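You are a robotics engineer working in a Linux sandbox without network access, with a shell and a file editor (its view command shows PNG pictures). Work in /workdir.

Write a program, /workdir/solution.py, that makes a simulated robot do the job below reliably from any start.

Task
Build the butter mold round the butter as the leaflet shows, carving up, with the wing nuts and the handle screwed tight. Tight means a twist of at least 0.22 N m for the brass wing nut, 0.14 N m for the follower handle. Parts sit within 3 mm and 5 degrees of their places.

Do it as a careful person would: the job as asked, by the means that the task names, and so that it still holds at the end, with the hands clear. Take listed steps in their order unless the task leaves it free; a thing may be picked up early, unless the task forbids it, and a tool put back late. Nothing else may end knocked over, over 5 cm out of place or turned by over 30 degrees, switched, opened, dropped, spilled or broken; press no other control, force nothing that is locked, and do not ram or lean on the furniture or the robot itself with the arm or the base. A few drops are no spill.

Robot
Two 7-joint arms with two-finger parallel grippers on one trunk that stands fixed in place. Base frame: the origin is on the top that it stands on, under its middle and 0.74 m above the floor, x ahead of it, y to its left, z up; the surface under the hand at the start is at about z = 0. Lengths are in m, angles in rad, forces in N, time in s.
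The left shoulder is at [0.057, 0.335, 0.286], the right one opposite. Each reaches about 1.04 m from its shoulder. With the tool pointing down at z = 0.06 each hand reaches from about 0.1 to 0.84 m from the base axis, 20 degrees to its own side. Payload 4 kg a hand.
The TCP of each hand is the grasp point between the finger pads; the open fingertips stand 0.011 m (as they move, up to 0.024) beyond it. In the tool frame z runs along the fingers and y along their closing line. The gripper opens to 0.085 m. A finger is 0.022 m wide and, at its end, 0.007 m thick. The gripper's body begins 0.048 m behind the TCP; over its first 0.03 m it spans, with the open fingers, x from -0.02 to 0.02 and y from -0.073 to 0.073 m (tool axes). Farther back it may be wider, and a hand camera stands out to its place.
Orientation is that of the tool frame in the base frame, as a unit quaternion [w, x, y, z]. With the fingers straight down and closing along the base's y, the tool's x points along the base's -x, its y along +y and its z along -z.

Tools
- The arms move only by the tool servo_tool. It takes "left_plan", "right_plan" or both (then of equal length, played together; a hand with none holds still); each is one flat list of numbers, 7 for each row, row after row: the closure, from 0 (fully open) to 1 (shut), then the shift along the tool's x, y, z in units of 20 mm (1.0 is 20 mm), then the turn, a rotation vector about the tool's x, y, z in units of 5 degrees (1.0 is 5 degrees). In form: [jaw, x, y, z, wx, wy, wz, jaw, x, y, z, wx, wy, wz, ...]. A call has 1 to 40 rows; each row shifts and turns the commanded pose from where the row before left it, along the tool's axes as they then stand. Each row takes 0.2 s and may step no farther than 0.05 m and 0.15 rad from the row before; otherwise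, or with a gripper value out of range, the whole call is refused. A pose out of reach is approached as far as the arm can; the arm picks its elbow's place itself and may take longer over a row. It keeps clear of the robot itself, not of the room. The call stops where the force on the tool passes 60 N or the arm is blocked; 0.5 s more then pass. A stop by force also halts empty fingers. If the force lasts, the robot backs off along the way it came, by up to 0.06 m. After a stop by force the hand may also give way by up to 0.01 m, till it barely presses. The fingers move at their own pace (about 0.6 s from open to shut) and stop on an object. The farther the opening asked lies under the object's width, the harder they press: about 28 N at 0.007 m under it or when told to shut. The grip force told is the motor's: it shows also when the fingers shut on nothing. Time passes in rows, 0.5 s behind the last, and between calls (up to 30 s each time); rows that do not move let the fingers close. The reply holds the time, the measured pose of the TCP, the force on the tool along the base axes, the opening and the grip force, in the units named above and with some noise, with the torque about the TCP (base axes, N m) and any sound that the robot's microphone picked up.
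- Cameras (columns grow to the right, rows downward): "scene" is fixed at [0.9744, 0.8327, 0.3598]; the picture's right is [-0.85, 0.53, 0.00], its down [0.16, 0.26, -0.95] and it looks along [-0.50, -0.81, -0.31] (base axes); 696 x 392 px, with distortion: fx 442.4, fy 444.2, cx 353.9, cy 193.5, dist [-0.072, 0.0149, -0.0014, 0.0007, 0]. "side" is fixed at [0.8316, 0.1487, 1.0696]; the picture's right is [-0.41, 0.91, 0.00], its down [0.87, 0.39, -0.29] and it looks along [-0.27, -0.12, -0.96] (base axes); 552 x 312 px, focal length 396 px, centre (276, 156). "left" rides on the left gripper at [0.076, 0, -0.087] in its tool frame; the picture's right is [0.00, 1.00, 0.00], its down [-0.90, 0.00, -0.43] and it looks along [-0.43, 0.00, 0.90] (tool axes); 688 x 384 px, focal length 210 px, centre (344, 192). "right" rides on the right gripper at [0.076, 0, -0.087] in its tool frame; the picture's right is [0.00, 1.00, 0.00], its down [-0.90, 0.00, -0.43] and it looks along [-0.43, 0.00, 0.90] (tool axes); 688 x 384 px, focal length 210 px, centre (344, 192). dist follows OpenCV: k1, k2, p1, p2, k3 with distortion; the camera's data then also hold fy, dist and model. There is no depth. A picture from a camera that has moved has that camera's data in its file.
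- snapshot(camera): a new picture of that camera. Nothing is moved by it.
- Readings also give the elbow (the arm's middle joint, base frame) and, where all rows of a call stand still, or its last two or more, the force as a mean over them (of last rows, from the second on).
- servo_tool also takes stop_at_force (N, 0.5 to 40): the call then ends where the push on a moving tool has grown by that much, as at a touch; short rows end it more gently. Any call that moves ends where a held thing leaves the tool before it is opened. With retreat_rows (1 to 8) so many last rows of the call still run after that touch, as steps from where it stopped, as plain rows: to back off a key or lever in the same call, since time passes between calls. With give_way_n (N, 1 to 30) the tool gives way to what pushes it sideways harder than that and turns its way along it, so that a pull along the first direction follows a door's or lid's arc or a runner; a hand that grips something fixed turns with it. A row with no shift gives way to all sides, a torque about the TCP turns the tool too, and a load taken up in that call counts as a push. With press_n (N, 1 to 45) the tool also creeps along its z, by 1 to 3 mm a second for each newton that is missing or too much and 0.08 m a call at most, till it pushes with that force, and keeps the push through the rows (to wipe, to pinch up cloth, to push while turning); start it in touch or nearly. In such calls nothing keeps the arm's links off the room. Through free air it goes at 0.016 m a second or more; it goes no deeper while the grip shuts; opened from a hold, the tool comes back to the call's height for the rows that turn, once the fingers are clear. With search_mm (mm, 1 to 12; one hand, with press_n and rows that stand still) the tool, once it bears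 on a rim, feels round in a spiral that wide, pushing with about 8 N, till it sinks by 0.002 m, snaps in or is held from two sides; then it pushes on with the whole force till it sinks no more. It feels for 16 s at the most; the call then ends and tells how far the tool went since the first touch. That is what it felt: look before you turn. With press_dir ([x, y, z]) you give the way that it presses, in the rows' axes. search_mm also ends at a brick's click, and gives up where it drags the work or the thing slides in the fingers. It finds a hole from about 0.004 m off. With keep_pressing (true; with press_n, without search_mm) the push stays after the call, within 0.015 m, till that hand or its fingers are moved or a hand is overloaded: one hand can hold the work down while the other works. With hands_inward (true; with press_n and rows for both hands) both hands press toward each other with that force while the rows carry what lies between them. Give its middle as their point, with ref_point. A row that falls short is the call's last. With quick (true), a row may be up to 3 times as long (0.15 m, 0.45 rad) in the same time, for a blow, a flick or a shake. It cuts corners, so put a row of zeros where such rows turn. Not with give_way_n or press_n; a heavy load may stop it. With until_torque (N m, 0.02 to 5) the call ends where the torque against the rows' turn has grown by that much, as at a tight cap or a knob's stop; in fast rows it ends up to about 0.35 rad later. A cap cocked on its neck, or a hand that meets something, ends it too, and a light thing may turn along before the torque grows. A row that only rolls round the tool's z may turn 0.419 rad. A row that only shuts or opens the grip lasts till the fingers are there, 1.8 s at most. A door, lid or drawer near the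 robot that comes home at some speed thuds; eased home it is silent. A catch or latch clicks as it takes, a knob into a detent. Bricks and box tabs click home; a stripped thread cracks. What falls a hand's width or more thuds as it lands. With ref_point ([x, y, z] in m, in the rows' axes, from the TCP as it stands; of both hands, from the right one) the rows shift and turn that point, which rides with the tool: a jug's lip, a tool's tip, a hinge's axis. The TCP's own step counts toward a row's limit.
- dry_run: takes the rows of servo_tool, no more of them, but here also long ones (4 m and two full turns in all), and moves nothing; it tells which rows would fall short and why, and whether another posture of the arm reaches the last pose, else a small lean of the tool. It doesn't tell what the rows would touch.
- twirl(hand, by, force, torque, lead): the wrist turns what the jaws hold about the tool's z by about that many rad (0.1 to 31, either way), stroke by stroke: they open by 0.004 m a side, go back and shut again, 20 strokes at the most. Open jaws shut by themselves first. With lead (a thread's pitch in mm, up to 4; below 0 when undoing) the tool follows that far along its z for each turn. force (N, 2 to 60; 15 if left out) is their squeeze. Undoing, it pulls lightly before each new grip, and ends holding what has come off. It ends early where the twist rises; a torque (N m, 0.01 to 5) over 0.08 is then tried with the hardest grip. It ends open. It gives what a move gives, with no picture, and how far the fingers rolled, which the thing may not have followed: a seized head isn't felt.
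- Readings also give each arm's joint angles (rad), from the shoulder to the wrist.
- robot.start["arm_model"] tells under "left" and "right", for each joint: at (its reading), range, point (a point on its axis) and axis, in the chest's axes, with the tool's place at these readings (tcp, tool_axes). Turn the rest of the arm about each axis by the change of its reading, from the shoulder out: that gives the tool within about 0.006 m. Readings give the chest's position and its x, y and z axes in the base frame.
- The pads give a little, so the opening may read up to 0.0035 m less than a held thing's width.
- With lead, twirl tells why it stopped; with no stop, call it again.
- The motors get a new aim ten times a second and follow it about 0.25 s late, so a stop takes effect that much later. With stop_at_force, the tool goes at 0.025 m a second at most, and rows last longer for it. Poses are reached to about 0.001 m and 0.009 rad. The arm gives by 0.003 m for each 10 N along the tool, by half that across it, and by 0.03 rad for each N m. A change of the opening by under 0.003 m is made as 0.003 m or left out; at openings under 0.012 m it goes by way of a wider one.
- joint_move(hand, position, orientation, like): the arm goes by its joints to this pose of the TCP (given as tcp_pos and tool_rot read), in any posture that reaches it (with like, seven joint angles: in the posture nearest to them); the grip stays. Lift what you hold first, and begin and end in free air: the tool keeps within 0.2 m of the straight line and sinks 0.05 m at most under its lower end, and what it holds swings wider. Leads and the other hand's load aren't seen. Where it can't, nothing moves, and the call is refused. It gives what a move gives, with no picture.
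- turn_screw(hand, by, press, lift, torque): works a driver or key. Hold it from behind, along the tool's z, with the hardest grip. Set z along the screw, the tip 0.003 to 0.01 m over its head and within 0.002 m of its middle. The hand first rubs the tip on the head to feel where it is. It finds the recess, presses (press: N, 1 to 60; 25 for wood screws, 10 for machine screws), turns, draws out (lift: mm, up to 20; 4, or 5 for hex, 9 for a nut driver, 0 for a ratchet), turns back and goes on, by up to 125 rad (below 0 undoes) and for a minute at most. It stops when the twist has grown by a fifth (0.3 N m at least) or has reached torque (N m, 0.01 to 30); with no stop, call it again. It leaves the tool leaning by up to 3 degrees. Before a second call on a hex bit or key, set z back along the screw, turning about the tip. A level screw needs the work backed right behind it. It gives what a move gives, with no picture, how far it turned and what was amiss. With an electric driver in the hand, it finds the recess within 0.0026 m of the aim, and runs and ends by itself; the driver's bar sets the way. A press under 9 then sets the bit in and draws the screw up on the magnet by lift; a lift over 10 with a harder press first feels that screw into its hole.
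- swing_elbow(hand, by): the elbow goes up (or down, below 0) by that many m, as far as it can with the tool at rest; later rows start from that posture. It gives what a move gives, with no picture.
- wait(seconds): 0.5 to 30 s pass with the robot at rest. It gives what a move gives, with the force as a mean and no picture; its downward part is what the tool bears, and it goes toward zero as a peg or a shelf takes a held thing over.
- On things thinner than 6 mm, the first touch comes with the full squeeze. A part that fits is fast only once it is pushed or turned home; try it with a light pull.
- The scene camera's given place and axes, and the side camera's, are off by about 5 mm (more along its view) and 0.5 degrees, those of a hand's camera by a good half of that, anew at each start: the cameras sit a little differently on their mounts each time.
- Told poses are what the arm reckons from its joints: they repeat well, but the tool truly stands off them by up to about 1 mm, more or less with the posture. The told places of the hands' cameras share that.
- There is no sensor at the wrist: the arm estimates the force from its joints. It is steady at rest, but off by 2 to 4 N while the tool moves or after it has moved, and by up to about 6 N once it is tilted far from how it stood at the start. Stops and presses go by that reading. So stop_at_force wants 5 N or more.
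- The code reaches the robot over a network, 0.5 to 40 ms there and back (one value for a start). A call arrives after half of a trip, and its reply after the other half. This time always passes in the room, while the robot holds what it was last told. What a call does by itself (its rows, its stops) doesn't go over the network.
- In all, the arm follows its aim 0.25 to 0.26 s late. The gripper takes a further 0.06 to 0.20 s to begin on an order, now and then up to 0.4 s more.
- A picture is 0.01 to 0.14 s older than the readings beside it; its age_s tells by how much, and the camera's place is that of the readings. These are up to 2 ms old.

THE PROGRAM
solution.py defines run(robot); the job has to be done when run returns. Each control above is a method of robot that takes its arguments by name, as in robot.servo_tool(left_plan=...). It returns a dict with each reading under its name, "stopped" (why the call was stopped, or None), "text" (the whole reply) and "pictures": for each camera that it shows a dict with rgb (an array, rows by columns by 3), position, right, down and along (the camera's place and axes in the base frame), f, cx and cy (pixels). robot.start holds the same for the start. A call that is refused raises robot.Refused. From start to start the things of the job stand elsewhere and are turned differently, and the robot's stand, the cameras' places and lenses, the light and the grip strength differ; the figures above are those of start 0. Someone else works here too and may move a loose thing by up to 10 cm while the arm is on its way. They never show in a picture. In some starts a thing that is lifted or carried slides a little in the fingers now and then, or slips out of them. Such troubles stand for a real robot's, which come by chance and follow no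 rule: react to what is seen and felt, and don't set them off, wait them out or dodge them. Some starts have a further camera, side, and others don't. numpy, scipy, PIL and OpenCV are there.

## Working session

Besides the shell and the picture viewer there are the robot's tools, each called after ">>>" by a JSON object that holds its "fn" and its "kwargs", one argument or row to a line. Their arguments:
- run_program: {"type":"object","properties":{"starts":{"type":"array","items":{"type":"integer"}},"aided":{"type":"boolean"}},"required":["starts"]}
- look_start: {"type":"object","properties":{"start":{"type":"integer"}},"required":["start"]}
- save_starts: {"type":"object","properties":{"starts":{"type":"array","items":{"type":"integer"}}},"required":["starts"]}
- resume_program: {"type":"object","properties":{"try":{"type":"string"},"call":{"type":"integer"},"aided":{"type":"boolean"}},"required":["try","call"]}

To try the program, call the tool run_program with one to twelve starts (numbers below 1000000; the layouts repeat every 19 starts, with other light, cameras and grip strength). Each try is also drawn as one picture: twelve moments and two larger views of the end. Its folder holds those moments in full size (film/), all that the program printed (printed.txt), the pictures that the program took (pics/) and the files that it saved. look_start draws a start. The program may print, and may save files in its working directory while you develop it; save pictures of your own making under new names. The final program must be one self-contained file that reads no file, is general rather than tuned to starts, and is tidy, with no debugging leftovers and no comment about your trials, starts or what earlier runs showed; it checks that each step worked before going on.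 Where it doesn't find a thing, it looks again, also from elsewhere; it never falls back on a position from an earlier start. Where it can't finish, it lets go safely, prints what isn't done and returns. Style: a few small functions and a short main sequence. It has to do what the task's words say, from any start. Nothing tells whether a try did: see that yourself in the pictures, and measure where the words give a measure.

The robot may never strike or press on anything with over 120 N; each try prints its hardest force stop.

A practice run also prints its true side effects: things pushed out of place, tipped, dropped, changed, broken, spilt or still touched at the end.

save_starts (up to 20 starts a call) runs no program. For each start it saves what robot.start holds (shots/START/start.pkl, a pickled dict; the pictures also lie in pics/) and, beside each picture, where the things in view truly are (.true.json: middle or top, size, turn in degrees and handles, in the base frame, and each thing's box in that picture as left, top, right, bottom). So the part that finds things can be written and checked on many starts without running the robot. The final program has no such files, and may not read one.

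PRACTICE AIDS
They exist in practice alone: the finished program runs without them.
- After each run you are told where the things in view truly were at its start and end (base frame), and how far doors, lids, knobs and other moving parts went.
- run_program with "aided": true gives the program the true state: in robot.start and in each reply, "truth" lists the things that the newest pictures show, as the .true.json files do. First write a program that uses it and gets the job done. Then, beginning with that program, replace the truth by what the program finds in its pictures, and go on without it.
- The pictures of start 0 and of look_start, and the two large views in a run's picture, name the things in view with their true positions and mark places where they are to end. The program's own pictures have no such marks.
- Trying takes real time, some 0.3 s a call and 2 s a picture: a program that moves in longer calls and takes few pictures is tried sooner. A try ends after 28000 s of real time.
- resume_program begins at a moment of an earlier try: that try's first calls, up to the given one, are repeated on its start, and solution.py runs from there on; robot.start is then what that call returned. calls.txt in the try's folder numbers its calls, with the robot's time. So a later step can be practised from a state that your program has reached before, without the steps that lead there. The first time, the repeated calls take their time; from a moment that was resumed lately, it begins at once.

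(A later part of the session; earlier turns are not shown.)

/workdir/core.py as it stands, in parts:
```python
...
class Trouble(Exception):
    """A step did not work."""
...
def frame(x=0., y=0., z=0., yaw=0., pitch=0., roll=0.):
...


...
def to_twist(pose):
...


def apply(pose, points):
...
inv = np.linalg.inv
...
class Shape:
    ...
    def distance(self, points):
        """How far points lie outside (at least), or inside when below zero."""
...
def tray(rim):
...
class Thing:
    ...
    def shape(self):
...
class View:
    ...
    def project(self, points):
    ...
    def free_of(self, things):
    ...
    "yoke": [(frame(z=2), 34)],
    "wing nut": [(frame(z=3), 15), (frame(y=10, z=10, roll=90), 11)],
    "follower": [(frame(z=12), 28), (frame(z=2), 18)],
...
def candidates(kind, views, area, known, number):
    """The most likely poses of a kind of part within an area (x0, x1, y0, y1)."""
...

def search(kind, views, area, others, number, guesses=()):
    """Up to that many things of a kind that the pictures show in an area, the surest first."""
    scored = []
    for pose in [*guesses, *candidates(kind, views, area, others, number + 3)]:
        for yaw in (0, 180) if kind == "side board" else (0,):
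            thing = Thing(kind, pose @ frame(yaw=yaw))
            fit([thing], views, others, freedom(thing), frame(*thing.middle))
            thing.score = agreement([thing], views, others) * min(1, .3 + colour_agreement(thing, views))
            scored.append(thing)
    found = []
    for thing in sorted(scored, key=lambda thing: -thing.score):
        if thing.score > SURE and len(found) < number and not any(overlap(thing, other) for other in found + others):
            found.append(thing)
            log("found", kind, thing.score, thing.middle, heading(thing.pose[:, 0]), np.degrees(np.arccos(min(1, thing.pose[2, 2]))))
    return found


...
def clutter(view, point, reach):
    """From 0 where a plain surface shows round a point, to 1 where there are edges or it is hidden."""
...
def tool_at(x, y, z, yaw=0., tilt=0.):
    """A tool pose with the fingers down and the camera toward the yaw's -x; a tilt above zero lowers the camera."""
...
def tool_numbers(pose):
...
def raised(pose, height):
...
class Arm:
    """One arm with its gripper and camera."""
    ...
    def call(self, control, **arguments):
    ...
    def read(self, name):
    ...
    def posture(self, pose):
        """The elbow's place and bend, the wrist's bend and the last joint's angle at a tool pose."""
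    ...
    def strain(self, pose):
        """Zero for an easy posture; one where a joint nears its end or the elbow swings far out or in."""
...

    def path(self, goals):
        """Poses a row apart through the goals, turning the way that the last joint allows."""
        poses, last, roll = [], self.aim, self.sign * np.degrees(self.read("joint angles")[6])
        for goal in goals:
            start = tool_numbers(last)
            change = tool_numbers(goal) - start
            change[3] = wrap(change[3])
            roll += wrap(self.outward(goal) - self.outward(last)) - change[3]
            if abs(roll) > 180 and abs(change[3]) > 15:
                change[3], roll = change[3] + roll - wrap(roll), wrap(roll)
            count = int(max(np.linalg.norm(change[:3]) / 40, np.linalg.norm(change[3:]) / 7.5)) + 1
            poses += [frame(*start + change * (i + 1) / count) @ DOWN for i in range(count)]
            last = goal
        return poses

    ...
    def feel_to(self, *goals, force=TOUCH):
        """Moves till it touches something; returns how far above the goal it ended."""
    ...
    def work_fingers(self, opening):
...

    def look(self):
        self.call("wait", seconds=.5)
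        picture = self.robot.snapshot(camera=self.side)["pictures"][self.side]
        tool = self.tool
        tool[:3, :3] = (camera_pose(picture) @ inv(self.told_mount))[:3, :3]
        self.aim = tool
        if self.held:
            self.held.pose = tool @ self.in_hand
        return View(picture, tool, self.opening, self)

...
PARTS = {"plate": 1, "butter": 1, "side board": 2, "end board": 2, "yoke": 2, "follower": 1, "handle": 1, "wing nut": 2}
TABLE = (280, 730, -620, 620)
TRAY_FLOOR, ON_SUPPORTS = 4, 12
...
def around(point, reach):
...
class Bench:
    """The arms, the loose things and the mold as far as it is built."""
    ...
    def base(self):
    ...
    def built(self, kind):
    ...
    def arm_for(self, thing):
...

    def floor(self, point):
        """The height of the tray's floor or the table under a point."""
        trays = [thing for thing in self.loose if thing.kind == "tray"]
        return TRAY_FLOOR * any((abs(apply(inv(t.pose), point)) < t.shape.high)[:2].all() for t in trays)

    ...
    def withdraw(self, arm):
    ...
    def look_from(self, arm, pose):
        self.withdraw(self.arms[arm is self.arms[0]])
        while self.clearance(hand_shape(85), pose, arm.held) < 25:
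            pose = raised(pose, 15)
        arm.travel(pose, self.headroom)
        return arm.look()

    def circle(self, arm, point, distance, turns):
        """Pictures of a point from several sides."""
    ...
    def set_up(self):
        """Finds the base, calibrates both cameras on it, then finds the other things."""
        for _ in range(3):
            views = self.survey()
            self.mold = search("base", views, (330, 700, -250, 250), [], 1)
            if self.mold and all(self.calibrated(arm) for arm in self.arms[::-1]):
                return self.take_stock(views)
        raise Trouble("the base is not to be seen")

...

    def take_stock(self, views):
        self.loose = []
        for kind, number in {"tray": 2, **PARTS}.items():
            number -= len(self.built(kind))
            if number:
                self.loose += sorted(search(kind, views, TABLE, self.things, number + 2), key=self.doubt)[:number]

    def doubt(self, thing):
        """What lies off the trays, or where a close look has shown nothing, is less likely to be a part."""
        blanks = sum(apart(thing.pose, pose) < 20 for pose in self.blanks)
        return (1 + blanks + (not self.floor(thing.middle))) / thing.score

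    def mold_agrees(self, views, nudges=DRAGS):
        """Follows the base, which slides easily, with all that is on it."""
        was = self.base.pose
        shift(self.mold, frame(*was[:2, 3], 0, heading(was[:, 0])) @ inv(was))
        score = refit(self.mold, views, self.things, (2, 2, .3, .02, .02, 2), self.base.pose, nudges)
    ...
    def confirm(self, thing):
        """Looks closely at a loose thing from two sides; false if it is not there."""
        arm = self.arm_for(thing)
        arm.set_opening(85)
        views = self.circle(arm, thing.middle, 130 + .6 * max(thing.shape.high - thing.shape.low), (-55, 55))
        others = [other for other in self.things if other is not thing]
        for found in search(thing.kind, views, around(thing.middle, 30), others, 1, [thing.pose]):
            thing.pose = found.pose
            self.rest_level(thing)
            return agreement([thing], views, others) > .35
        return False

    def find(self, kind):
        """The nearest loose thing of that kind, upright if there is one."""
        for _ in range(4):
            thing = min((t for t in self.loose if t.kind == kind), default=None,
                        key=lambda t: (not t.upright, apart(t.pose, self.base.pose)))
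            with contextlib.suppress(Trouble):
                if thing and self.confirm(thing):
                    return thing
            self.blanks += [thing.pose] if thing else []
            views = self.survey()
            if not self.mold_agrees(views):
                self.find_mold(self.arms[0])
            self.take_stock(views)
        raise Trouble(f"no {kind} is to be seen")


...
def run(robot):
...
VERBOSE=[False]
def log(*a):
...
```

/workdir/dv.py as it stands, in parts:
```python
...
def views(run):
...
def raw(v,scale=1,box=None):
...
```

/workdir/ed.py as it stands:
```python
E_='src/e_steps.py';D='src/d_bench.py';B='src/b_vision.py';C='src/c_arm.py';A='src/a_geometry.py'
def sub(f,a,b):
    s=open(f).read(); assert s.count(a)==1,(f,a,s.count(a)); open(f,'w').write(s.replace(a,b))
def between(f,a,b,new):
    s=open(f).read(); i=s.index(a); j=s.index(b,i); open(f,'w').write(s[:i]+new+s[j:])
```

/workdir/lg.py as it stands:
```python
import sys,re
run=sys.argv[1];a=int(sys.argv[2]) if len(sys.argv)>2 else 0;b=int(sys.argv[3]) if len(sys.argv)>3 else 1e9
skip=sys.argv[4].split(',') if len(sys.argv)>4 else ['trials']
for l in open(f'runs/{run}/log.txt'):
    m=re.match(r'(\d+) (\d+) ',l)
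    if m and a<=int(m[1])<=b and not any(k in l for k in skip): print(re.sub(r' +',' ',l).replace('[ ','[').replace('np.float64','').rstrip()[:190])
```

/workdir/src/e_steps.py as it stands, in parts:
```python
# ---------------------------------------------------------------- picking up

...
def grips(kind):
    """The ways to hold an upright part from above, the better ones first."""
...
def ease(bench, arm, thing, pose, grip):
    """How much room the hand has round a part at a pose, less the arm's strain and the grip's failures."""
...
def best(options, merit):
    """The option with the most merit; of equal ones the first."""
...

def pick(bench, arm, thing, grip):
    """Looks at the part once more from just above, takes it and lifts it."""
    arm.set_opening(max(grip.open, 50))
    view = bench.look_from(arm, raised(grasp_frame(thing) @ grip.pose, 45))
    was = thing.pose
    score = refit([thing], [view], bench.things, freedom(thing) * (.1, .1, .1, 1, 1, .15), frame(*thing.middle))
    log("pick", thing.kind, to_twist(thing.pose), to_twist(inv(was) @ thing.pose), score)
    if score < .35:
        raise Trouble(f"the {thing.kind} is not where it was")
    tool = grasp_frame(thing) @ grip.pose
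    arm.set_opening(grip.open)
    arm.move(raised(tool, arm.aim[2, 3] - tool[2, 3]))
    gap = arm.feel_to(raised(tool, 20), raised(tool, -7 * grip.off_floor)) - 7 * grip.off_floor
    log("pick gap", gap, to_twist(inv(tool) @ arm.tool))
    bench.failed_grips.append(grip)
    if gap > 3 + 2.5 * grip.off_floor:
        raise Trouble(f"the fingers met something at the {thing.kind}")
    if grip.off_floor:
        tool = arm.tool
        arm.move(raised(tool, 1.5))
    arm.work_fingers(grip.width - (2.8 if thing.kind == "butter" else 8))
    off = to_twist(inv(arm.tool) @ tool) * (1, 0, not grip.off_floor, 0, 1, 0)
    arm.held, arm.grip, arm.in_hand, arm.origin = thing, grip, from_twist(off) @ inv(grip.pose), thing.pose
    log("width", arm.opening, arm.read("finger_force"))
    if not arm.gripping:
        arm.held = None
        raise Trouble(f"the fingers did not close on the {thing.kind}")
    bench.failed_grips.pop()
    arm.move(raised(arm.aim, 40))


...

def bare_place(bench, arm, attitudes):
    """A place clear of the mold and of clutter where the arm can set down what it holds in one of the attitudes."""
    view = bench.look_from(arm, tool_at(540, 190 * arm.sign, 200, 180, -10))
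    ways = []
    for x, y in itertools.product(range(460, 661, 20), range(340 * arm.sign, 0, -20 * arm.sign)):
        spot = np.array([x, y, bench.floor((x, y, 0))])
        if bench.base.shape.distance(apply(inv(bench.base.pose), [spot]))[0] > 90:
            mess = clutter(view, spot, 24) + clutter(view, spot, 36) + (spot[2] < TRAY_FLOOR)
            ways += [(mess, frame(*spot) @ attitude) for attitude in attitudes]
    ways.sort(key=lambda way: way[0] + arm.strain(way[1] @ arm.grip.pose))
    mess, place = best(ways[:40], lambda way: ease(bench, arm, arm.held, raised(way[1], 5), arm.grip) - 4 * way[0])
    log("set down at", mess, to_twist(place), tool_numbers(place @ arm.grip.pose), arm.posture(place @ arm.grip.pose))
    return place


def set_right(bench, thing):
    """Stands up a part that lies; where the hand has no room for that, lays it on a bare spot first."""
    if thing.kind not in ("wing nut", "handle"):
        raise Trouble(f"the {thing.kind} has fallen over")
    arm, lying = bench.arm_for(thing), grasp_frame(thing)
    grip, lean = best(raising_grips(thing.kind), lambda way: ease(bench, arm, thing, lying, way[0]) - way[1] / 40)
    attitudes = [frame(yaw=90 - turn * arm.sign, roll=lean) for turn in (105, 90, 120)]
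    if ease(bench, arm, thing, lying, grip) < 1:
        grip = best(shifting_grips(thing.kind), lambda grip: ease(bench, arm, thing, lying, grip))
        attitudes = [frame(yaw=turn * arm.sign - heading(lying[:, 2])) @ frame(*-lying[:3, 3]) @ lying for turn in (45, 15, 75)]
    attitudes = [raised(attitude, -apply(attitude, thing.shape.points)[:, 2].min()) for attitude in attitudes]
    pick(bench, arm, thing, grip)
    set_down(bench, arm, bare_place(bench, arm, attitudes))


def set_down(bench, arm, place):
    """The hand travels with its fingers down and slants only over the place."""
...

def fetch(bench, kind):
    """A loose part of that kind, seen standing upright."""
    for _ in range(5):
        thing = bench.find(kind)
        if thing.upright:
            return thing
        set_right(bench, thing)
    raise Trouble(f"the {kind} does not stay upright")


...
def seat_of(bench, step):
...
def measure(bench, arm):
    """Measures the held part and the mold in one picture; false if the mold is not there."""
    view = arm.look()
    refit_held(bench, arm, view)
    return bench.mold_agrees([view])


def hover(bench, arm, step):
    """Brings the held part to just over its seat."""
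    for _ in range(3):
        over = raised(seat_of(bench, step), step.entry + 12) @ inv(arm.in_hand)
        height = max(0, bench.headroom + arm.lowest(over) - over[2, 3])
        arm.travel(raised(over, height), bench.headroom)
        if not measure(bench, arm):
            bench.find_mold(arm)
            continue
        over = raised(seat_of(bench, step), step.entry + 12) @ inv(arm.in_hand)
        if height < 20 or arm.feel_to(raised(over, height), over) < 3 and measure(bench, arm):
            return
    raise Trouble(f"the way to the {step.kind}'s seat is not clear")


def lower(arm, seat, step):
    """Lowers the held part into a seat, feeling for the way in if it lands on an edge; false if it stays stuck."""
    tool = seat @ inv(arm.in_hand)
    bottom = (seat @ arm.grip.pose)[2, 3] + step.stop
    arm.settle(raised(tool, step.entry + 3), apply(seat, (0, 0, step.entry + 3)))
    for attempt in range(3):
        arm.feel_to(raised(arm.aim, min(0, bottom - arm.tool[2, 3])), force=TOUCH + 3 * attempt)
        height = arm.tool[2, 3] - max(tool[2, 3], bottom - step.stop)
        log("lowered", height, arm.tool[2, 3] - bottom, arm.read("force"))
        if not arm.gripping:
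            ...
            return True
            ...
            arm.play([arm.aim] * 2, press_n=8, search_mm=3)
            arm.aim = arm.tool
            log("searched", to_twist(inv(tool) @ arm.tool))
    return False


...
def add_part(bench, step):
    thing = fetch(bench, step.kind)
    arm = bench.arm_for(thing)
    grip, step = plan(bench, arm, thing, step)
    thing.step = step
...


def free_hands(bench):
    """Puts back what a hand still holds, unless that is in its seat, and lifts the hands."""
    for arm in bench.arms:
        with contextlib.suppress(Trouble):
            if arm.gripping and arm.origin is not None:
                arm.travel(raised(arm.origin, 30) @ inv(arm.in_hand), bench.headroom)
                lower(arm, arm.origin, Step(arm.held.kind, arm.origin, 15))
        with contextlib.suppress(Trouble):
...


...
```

View /workdir/v/a.png

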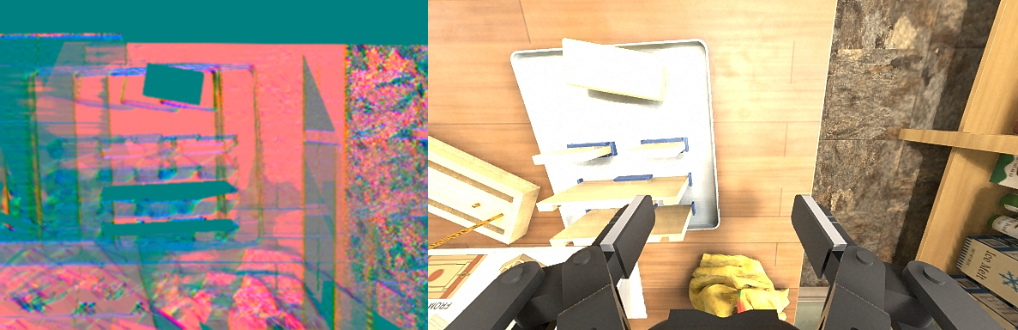

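```bash
cd /workdir && cp -r src /tmp/src_bak && cat > /tmp/e1.py <<'E'
from ed import *
# --- arm
sub(C,'''    def look(self):
        self.call("wait", seconds=.5)
''','''    def rest(self):
        """A pause, after which the arm aims at where it is."""
        self.call("wait", seconds=.5)
        self.aim = self.tool

    def look(self):
        self.rest()
''')
sub(C,'''    def path(self, goals):''','''    def reaches(self, pose):
        """Whether the hand gets over a place with its fingers down."""
        return self.posture(tool_at(*pose[:2, 3], 190))[1] > 25

    def path(self, goals):''')
# --- vision: several areas
sub(B,'''def search(kind, views, area, others, number, guesses=()):
    """Up to that many things of a kind that the pictures show in an area, the surest first."""
    scored = []
    for pose in [*guesses, *candidates(kind, views, area, others, number + 3)]:''','''def search(kind, views, areas, others, number, guesses=()):
    """Up to that many things of a kind that the pictures show in the areas, the surest first."""
    scored = []
    for pose in itertools.chain(guesses, *(candidates(kind, views, area, others, max(4, number + 2)) for area in areas)):''')
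# --- bench
sub(D,'search("base", views, (330, 700, -250, 250), [], 1)','search("base", views, [(330, 700, -250, 250)], [], 1)')
sub(D,'views, around(thing.middle, 30), others','views, [around(thing.middle, 30)], others')
between(D,'    def take_stock','    def doubt','''    def take_stock(self, views):
        """Searches each tray and the table, but not where the leaflet with its drawings stands."""
        self.loose = search("tray", views, [TABLE], self.mold, 2)
        areas = [around(tray.middle, 140) for tray in self.loose]
        areas.append((min([area[0] - 60 for area in areas], default=TABLE[0]), *TABLE[1:]))
        for kind, number in PARTS.items():
            number -= len(self.built(kind))
            if number:
                self.loose += sorted(search(kind, views, areas, self.things, number + 2), key=self.doubt)[:number]

    def forget(self, thing):
        """A part is not where it was thought to be, so its kind has to be searched for anew."""
        self.blanks.append(thing.pose)
        self.loose = [other for other in self.loose if other.kind != thing.kind]

''')
sub(D,'''    def floor(self''','''    def other(self, arm):
        return self.arms[arm is self.arms[0]]

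    def floor(self''')
sub(D,'self.withdraw(self.arms[arm is self.arms[0]])','self.withdraw(self.other(arm))')
sub(D,'key=lambda t: (not t.upright, apart','key=lambda t: (self.doubt(t) > 4.5, not t.upright, apart')
# --- steps
sub(E_,'''    if score < .35:
        raise Trouble(f"the {thing.kind} is not where it was")''','''    if score < .35:
        bench.forget(thing)
        raise Trouble(f"the {thing.kind} is not where it was")''')
sub(E_,'''    arm.work_fingers(grip.width - (2.8 if thing.kind == "butter" else 8))
''','''    if thing.kind == "butter":
        pinch(arm, grip.width)
    else:
        arm.work_fingers(grip.width - 8)
''')
sub(E_,'''        arm.held = None
        raise Trouble(f"the fingers did not close''','''        raise Trouble(f"the fingers did not close''')
sub(E_,'''def pick(bench''','''def pinch(arm, width):
    """A light hold, taken anew if the thing has given way under it."""
    for squeeze in (2.8, 3.7, 4.6):
        arm.work_fingers(width + 3.5)
        arm.work_fingers(width - squeeze)
        arm.work_fingers(width - squeeze)
        log("pinch", arm.opening, arm.read("finger_force"))
        if arm.read("finger_force") > 3:
            return


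def pick(bench''')
between(E_,'def bare_place','def set_right','''def bare_place(bench, arm, attitudes, taker):
    """A place clear of the mold and of clutter, within the taker's reach, to set down what the arm holds."""
    middle = (560, 180 * arm.sign) if taker is arm else (480, bench.base.middle[1] + 120 * arm.sign)
    view = bench.look_from(arm, tool_at(middle[0] - 20, middle[1], 200, 180, -10))
    overhang = max(0, arm.held.shape.high[0] - 18)
    ways = []
    for x, y, attitude in itertools.product(range(-100, 101, 20), range(160, -161, -20), attitudes):
        spot = middle[0] + x, middle[1] + y * arm.sign
        place = frame(*spot, bench.floor((*spot, 0)))
        ends = [apply(place, along * attitude[:3, 0]) for along in {-overhang, 0, overhang}]
        if taker.reaches(place) and bench.base.shape.distance(apply(inv(bench.base.pose), ends)).min() > 90 - overhang:
            mess = max(clutter(view, end, 24) + clutter(view, end, 36) for end in ends)
            ways.append((mess + (place[2, 3] < TRAY_FLOOR), place @ attitude))
    ways.sort(key=lambda way: way[0] + arm.strain(way[1] @ arm.grip.pose))
    mess, place = best(ways[:40], lambda way: ease(bench, arm, arm.held, raised(way[1], 5), arm.grip) - 4 * way[0])
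    log("set down at", mess, to_twist(place), tool_numbers(place @ arm.grip.pose), arm.posture(place @ arm.grip.pose))
    return place


''')
sub(E_,'''    attitudes = [frame(yaw=90 - turn''','''    if thing.kind == "wing nut" and thing.pose[2, 2] < -.3:  # It rests on its wings, and first has to lie on its hub.
        lean += 35
    attitudes = [frame(yaw=90 - turn''')
sub(E_,'bare_place(bench, arm, attitudes))','bare_place(bench, arm, attitudes, arm))')
sub(E_,'''raised(tool, -7 * grip.off_floor)) - 7 * grip.off_floor''','''raised(tool, -12 * grip.off_floor)) - 12 * grip.off_floor''')
between(E_,'def fetch','# ------','''def pass_on(bench, thing, taker):
    """Sets a part down where the other arm can take it."""
    arm = bench.other(taker)
    pick(bench, arm, thing, best(grips(thing.kind), lambda grip: ease(bench, arm, thing, thing.pose, grip)))
    set_down(bench, arm, bare_place(bench, arm, [frame(yaw=yaw) for yaw in range(0, 360, 45)], taker))


def fetch(bench, kind, seat):
    """A loose part of that kind, seen standing upright, and an arm that reaches both it and its seat."""
    for _ in range(6):
        thing = bench.find(kind)
        near = bench.arm_for(thing)
        arm = max((near, bench.other(near)), key=lambda arm: arm.reaches(seat))
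        if not thing.upright:
            set_right(bench, thing)
        elif arm is near or arm.reaches(thing.pose):
            return thing, arm
        else:
            pass_on(bench, thing, arm)
    raise Trouble(f"the {kind} does not stay upright")


''')
sub(E_,'''    thing = fetch(bench, step.kind)
    arm = bench.arm_for(thing)
''','''    thing, arm = fetch(bench, step.kind, seat_of(bench, step))
''')
sub(E_,'''    view = arm.look()
    refit_held''','''    view = arm.look()
    if not arm.gripping:
        raise Trouble(f"the {arm.held.kind} slipped out")
    refit_held''')
sub(E_,'''            arm.aim = arm.tool
            log("searched", to_twist(inv(tool) @ arm.tool))
    return False
''','''            arm.rest()
            log("searched", to_twist(inv(tool) @ arm.tool))
            if step.thread:
                return True
    return False


def put_in(bench, arm, step):
    """Carries the held part into its seat. If it slips out right over that, the hand follows it down."""
    try:
        for _ in range(3):
            hover(bench, arm, step)
            if lower(arm, seat_of(bench, step), step):
                return
        raise Trouble(f"the {step.kind} does not go in")
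    except Trouble:
        tool = raised(seat_of(bench, step), step.inside) @ arm.grip.pose
        if arm.gripping or np.linalg.norm((arm.tool - tool)[:2, 3]) > 10:
            raise
        log("slipped over the seat")
        arm.work_fingers(arm.grip.open)
        arm.feel_to(raised(tool, 0 if step.thread else step.entry))
''')
sub(E_,'''    for _ in range(3):
        hover(bench, arm, step)
        if lower(arm, seat_of(bench, step), step):
            break
    else:
        raise Trouble(f"the {step.kind} does not go in")
    arm.origin = None''','''    put_in(bench, arm, step)
    arm.origin = None''')
sub(E_,'''    for arm in bench.arms:
        with contextlib.suppress(Trouble):
            if arm.gripping and arm.origin is not None:''','''    for arm in bench.arms:
        with contextlib.suppress(Trouble):
            if arm.held and not arm.gripping:
                bench.forget(arm.held)
            elif arm.held and arm.origin is not None:''')
sub(B,'''(frame(y=10, z=10, roll=90), 11)],''','''(frame(y=10, z=10, roll=90), 11), (frame(y=8, z=16, roll=120), 11)],''')
E
cp /tmp/e1.py e1.py && python e1.py && rm e1.py && cat build.py && sed -n '/^def lower/,/^def put_in/p' src/e_steps.py
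```

```text
import glob,sys,re
parts=sorted(glob.glob('src/[a-z]_*.py'))
s='\n\n'.join(open(p).read().rstrip()+'\n' for p in parts)
open('core.py','w').write(s+'\n\nVERBOSE=[False]\ndef log(*a):\n    if VERBOSE[0]: print(*[round(float(x), 2) if isinstance(x, (float, np.floating)) else x for x in a])\n')
extras=sys.argv[1:]
if not extras: s=re.sub(r'(?m)^ *log\(.*\n','',s)
for extra in extras: s+='\n\n'+open(extra).read()
open('solution.py','w').write(s)
print(len(s.splitlines()),'lines')
def lower(arm, seat, step):
    """Lowers the held part into a seat, feeling for the way in if it lands on an edge; false if it stays stuck."""
    tool = seat @ inv(arm.in_hand)
    bottom = (seat @ arm.grip.pose)[2, 3] + step.stop
    arm.settle(raised(tool, step.entry + 3), apply(seat, (0, 0, step.entry + 3)))
    for attempt in range(3):
        arm.feel_to(raised(arm.aim, min(0, bottom - arm.tool[2, 3])), force=TOUCH + 3 * attempt)
        height = arm.tool[2, 3] - max(tool[2, 3], bottom - step.stop)
        log("lowered", height, arm.tool[2, 3] - bottom, arm.read("force"))
        if not arm.gripping:
            raise Trouble(f"the {arm.held.kind} slipped out")
        if height < step.inside or attempt and step.thread:
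            return True
        if height > step.entry - 1.5 and step.kind != "side board":  # Its fingers would follow it into the butter.
            arm.play([arm.aim] * 2, press_n=8, search_mm=3)
            arm.rest()
            log("searched", to_twist(inv(tool) @ arm.tool))
            if step.thread:
                return True
    return False


def put_in(bench, arm, step):
```

```bash
cd /workdir && python - <<'E'
from ed import *
sub(D,'search("tray", views, [TABLE], self.mold, 2)','search("tray", views, [TABLE], self.mold, 5)[:2]')
sub(E_,'if height < step.inside or attempt and step.thread:','if height < step.inside:')
sub(E_,'''        if not arm.gripping:
            raise Trouble(f"the {arm.held.kind} came off''','''        if arm.opening < 2:
            raise Trouble(f"the {arm.held.kind} came off''')
E
python mk.py; cat > t_stock.py <<'E'
"""t_stock.py run... : take_stock on the first survey; prints misses against truth"""
from dv import *
import sys,core,time
from multiprocessing import Pool
NAMES={'carved plate':'plate','butter block':'butter','side board':'side board','end board':'end board','yoke':'yoke','follower board':'follower','brass wing nut':'wing nut','follower handle':'handle','enamel tray':'tray'}
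def one(run):
    cv2.setNumThreads(1)
    V=views(run);ns=sorted(V);S=[V[n] for n in ns[:8]];later=V[ns[16]]
    cams={s:[V[n].camera for n in ns[16:] if V[n].side==s][0] for s in ('left','right')}
    for v in S: v.camera=cams[v.side]
    truth={}
    for v in S:
        for t in v.truth or []:
            if t['name'] in NAMES: truth[(NAMES[t['name']],tuple(np.round(np.array(t['centre'])*100)))]=np.array(t['centre'])*1000
    b=Bench.__new__(Bench);b.mold=later.mold[:1];b.blanks=[];b.loose=[]
    t0=time.process_time();b.take_stock(S);out=f'{run} {time.process_time()-t0:.0f}s '
    for t in b.loose:
        d=min([np.linalg.norm((c-t.middle)[:2]) for (k,_),c in truth.items() if k==t.kind],default=99)
        if d>8 or t.score<.4: out+=f'[{t.kind} off {d:.0f} at {t.middle.round()} s {t.score:.2f} up {t.pose[2,2]:.2f}] '
    return out+f' n={len(b.loose)}'
if __name__=='__main__':
    with Pool(4) as p:
        for o in p.imap(one,sys.argv[1:]): print(o,flush=True)
E
nproc; timeout 570 python t_stock.py $(cd runs; ls -d 025_* 026_*)
```

```text
1486 lines
2
025_start100 74s [wing nut off 6 at [629. 221.  11.] s 0.35 up 1.00]  n=14
025_start101 75s  n=14
025_start102 75s [wing nut off 2 at [642. 248.  13.] s 0.39 up 0.00] [wing nut off 1 at [653. 156.  15.] s 0.38 up 1.00]  n=14
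025_start103 77s [wing nut off 2 at [629. 193.  15.] s 0.36 up 1.00] [wing nut off 2 at [633. 418.  15.] s 0.26 up 1.00]  n=14
026_start104 79s [wing nut off 3 at [629. 197.  12.] s 0.36 up 1.00]  n=14
026_start106 79s  n=14
026_start107 79s [wing nut off 5 at [628. 199.  12.] s 0.21 up 1.00]  n=14
026_start108 79s  n=14
026_start109 78s  n=14
026_start110 78s  n=14
026_start111 78s  n=14
026_start122 78s [wing nut off 2 at [631. 419.  15.] s 0.32 up 1.00]  n=14
```

```bash
cd /workdir
python mk.py 026_start106 8 LAST=11
```

```text
1486 lines
resume at call 257
```

>>> {"fn": "resume_program", "kwargs": {
  "try": "026_start106",
  "call": 257,
  "aided": true
}}

```text
start 106: the program ran to its end; ended at 1030 s after 339 calls; force stops 0; side effects: none; picture: runs/030_start106/film.png
truly, at the start (base frame, m): mold base middle [0.542, -0.081, 0.062], turned -26.0 degrees; carved plate middle [0.435, 0.125, 0.018], turned 90.0 degrees; butter block middle [0.635, -0.366, 0.03], turned 99.0 degrees; side board middle [0.437, -0.397, 0.046], turned 99.0 degrees; end board middle [0.56, -0.438, 0.039], turned 99.0 degrees; yoke middle [0.475, 0.232, 0.02], turned 90.0 degrees; side board middle [0.491, -0.388, 0.046], turned 99.0 degrees; end board middle [0.542, -0.32, 0.039], turned 99.0 degrees; yoke middle [0.595, 0.293, 0.02], turned 79.0 degrees; follower board middle [0.53, 0.125, 0.025], turned 90.0 degrees; brass wing nut middle [0.63, 0.095, 0.014], turned 90.0 degrees; brass wing nut middle [0.511, 0.347, 0.008], turned 88.0 degrees; follower handle middle [0.602, 0.185, 0.019], turned 68.0 degrees; enamel tray middle [0.535, 0.18, 0.008], turned 90.0 degrees; enamel tray middle [0.546, -0.38, 0.01], turned 99.0 degrees;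 butter mold leaflet middle [0.241, -0.106, 0.133], turned 93.0 degrees
truly, at the end (base frame, m): mold base middle [0.544, -0.082, 0.062], turned -26.0 degrees; carved plate middle [0.544, -0.082, 0.036], turned 154.0 degrees; butter block middle [0.545, -0.081, 0.068], turned 154.0 degrees; side board middle [0.529, -0.113, 0.058], turned -26.0 degrees; end board middle [0.603, -0.111, 0.065], turned 65.0 degrees; yoke middle [0.469, -0.046, 0.1], turned -25.0 degrees; side board middle [0.559, -0.05, 0.058], turned 154.0 degrees; end board middle [0.485, -0.053, 0.065], turned 64.0 degrees; yoke middle [0.618, -0.118, 0.1], turned -26.0 degrees; follower board middle [0.53, 0.125, 0.025], turned 90.0 degrees; brass wing nut middle [0.469, -0.045, 0.126], turned -170.0 degrees; brass wing nut middle [0.618, -0.118, 0.126], turned 74.0 degrees; follower handle middle [0.596, 0.188, 0.019], turned 135.0 degrees; enamel tray middle [0.546, -0.38, 0.01], turned 99.0 degrees; enamel tray middle [0.535, 0.18, 0.008], turned 90.0 degrees; butter mold leaflet middle [0.241, -0.106, 0.133], turned 93.0 degrees
[]
```

```bash
cd /workdir; python lg.py 030_start106 0 2000 trials,"   at",best,found | cut -c1-190 | head -60
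```

```text
257 0 STEP 8
266 479 pick yoke [594.81 293.24 3.84 0.58 -0.94 169.07] [0.14 -0.31 0.06 -0.14 -0.34 -0.03] 0.95
268 482 pick gap -0.24 [0.35 -0.03 0.24 0.07 0.16 -0.14]
269 484 width 18.0 16.5
273 488 set down at 2.0 [400. 78.58 4. 0. 0. 45. ] [400. 78.58 47.1 45. 0. 0. ] (array([262.65, 181.26, 619.64]), (109.31621573500767), (33.102593050711086), (98.21947420098745))
276 498 down gap -1.96 [0.39 0.69 -0.35 1.92 0.4 0.6 1.35] [0.31 0.23 0.61]
289 520 pick yoke [400.11 78.38 2.78 1.1 -1.97 44.97] [-0.5 -0.2 0.03 -0.2 -0.4 -0.23] 0.9
291 523 pick gap -0.55 [0.14 -0.56 0.56 0.14 -0.16 0.05]
292 525 width 18.0 17.4
296 530 held [-0.28 0.08 0.17 0. 0.08 -0. ] 0.74 18.0
296 530 mold [-0.27 0.08 0.08 -0. 0. -0.33] 0.76
298 535 lowered -0.08 1.92 [0.9 -0.1 1.8]
302 539 mold [-0.34 0.13 0.11 -0. 0. 0.01] 0.77
302 539 sits yoke [-0.09 0.26 -0.01 -0. 0. -0.12] 0.79
302 539 STEP 9
312 562 pick wing nut [630.13 95.04 3.82 0.01 0.01 90.5 ] [0.39 -0.3 -0. 0. 0. 1.25] 0.87
314 566 pick gap -0.41 [0.64 -0.26 0.41 -0.23 0.08 0.18]
315 568 width 4.0 20.8
319 575 held [-0.03 0. -0.01 -0. 0. -0. ] 0.02 4.0
319 575 mold [0.86 -0.27 0.58 0. 0. 0.28] 0.78
323 582 lowered 4.85 1.65 [-0.7 -0.5 0.8]
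419 733 mold [-0.61 -0.41 -0.41 0. -0. -0.26] 0.71
419 733 sits wing nut [-0.17 -0.46 -0. -0. -0. 0.39] 0.85
419 733 STEP 10
428 754 pick wing nut [501.07 347.42 8.01 69.53 71.15 66.31] [0.47 -0.5 0.26 -2.61 0.78 -8.5 ] 0.83
430 757 pick gap -0.28 [-0.2 -0.03 0.28 -0. -0.16 -0.1 ]
431 759 width 18.4 19.8
435 765 set down at 0.0 [520. 260. 11.75 41.77 100.84 100.84] [526.72 266.72 30.82 135. 0. 0. ] (array([342.16, 293.55, 592.93]), (100.3696169765119), (36.43798518394723), (36.72889271306140
438 772 down gap 0.36 [0.09 0.75 -0.06 1.76 0.07 0.64 0.59] [0.35 0.31 0.59]
450 788 pick wing nut [521.6 259.24 12. 61.43 100.53 111.25] [-0.01 -0.02 0.64 -0.12 0.26 1.33] 0.7
452 792 pick gap -0.72 [-0.09 1.06 0.75 -0.03 0.03 0.15]
454 794 width 34.8 18.8
458 799 set down at 0.0 [600. 100. 6.46 19.89 -2.62 -14.85] [603.01 111.23 22.54 75. 60. -0. ] (array([435.47, 515.58, 323.29]), (63.998345967414), (63.20137708536775), (108.0496592245097))
461 809 down gap 3.83 [-0.43 1.46 -0.91 1.12 -0.06 1.1 1.93] [0.44 0.51 0.34]
473 827 pick wing nut [600.1 99.94 3.81 0. 0. 3.15] [0.16 -0.11 -0.02 -0. 0. 0.57] 0.95
475 831 pick gap -0.6 [0.19 0.25 0.6 -0.01 0.34 0.06]
476 832 width 4.0 20.5
480 836 set down at 0.31 [440. 198.86 4. 0. 0. 0. ] [440. 198.86 39.09 180. 0. 0. ] (array([295.37, 250.27, 622.51]), (113.80062765269801), (29.264766158927294), (-19.56867915729088))
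483 843 down gap 0.01 [0.36 0.64 0.04 2.01 -0.04 0.49 -0.29] [0.3 0.25 0.63]
496 867 pick wing nut [439.73 199.04 3.81 0. 0. 0.48] [-0.08 0.03 -0.01 -0. 0. -0.2 ] 0.77
498 871 pick gap -0.5 [0.07 -0.06 0.5 -0.11 0. 0.03]
499 872 width 4.0 21.2
503 879 held [-0.01 0. 0. -0. -0. 0. ] 0.02 4.0
503 879 mold [-0.94 -0.36 -0.07 -0. -0. -0.44] 0.77
505 884 lowered 5.03 2.23 [-3.4 -1.7 2.7]
596 1030 mold [-0.54 0.77 -0.29 -0. 0. 0.11] 0.74
596 1030 sits wing nut [0.04 0.67 -0. -0. 0. 0.18] 0.49
596 1030 STEP 11
```

```bash
cd /workdir && cat > t_o.py <<'E'
from dv import *
V=views('030_start106');v=V[273]
im=raw(v,1.5).copy()
for x in range(380,581,20):
  for y in range(-120,201,20):
    p=np.array([x,y,4 if (x>385 and y>42) else 0]);m=clutter(v,p,24)+clutter(v,p,36)
    cv2.circle(im,tuple((v.project(p)*1.5).astype(int)),3,(0,int(255*(1-m/2)),int(255*m/2)),-1)
cv2.imwrite('v/a.png',im)
E
python t_o.py
```

```text
(no output)
```

View /workdir/v/a.png

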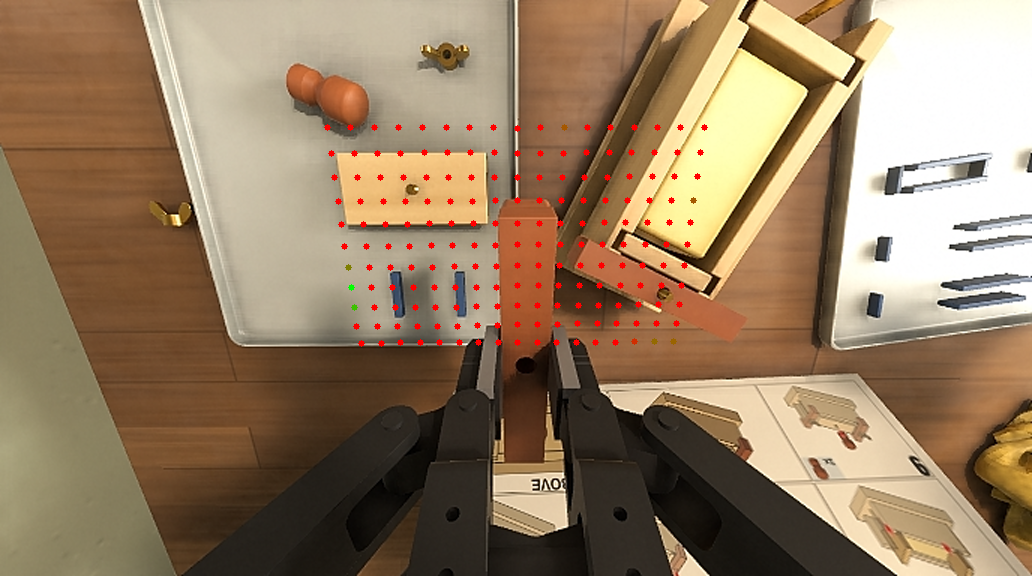

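```bash
cd /workdir && python - <<'E'
from ed import *
between(E_,'    middle = (560, 180','    ways.sort','''    middle = (560, 180 * arm.sign) if taker is arm else (480, bench.base.middle[1] + 160 * arm.sign)
    view = bench.look_from(arm, tool_at(middle[0] - 20, middle[1], 200, 180, -10))
    view.clear *= view.free_of([arm.held])
    overhang = arm.held.shape.high[0] - 9 if arm.held.shape.high[0] > 30 else 0
    ways = []
    for x, y, attitude in itertools.product(range(-100, 101, 20), range(160, -161, -20), attitudes):
        spot = middle[0] + x, middle[1] + y * arm.sign
        place = frame(*spot, bench.floor((*spot, 0)))
        feet = [apply(place, along * attitude[:3, 0]) for along in {-overhang, 0, overhang}]
        if taker.reaches(place) and bench.base.shape.distance(apply(inv(bench.base.pose), feet)).min() > 90 - overhang:
            mess = max(2 * clutter(view, foot, 12) + clutter(view, foot, 24) + clutter(view, foot, 36) for foot in feet)
            ways.append((mess + (place[2, 3] < TRAY_FLOOR), place @ attitude))
''')
E
python mk.py; cat > t_o.py <<'E'
from dv import *
import core,time
core.VERBOSE[0]=True
V=views('030_start106');v=V[273]
b=Bench.__new__(Bench);b.mold=v.mold;b.loose=v.loose;b.failed_grips=[];b.arms=[]
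for s in (1,-1):
    a=Arm.__new__(Arm);a.sign=s;a.shoulder=np.array([57,335*s,286]);b.arms.append(a)
a=b.arms[0];a.held=v.held;a.grip=grips('yoke')[0];b.look_from=lambda *k:v
t=time.time();p=bare_place(b,a,[frame(yaw=y) for y in range(0,360,45)],b.arms[1]);print(time.time()-t)
im=raw(v,1.2).copy()
for q in v.project(apply(p,v.held.shape.points))*1.2: cv2.circle(im,tuple(q.astype(int)),1,(0,255,0),-1)
cv2.imwrite('v/a.png',im)
E
python t_o.py
```

```text
1487 lines
best 40 -0.31 0
set down at 1.0 [420.   238.58   4.     0.     0.    90.  ] [420.   238.58  47.1   90.     0.     0.  ] (array([282.43, 275.13, 636.48]), np.float64(119.39960114593909), np.float64(26.957307038520955), np.float64(75.12533116428136))
2.004547357559204
```

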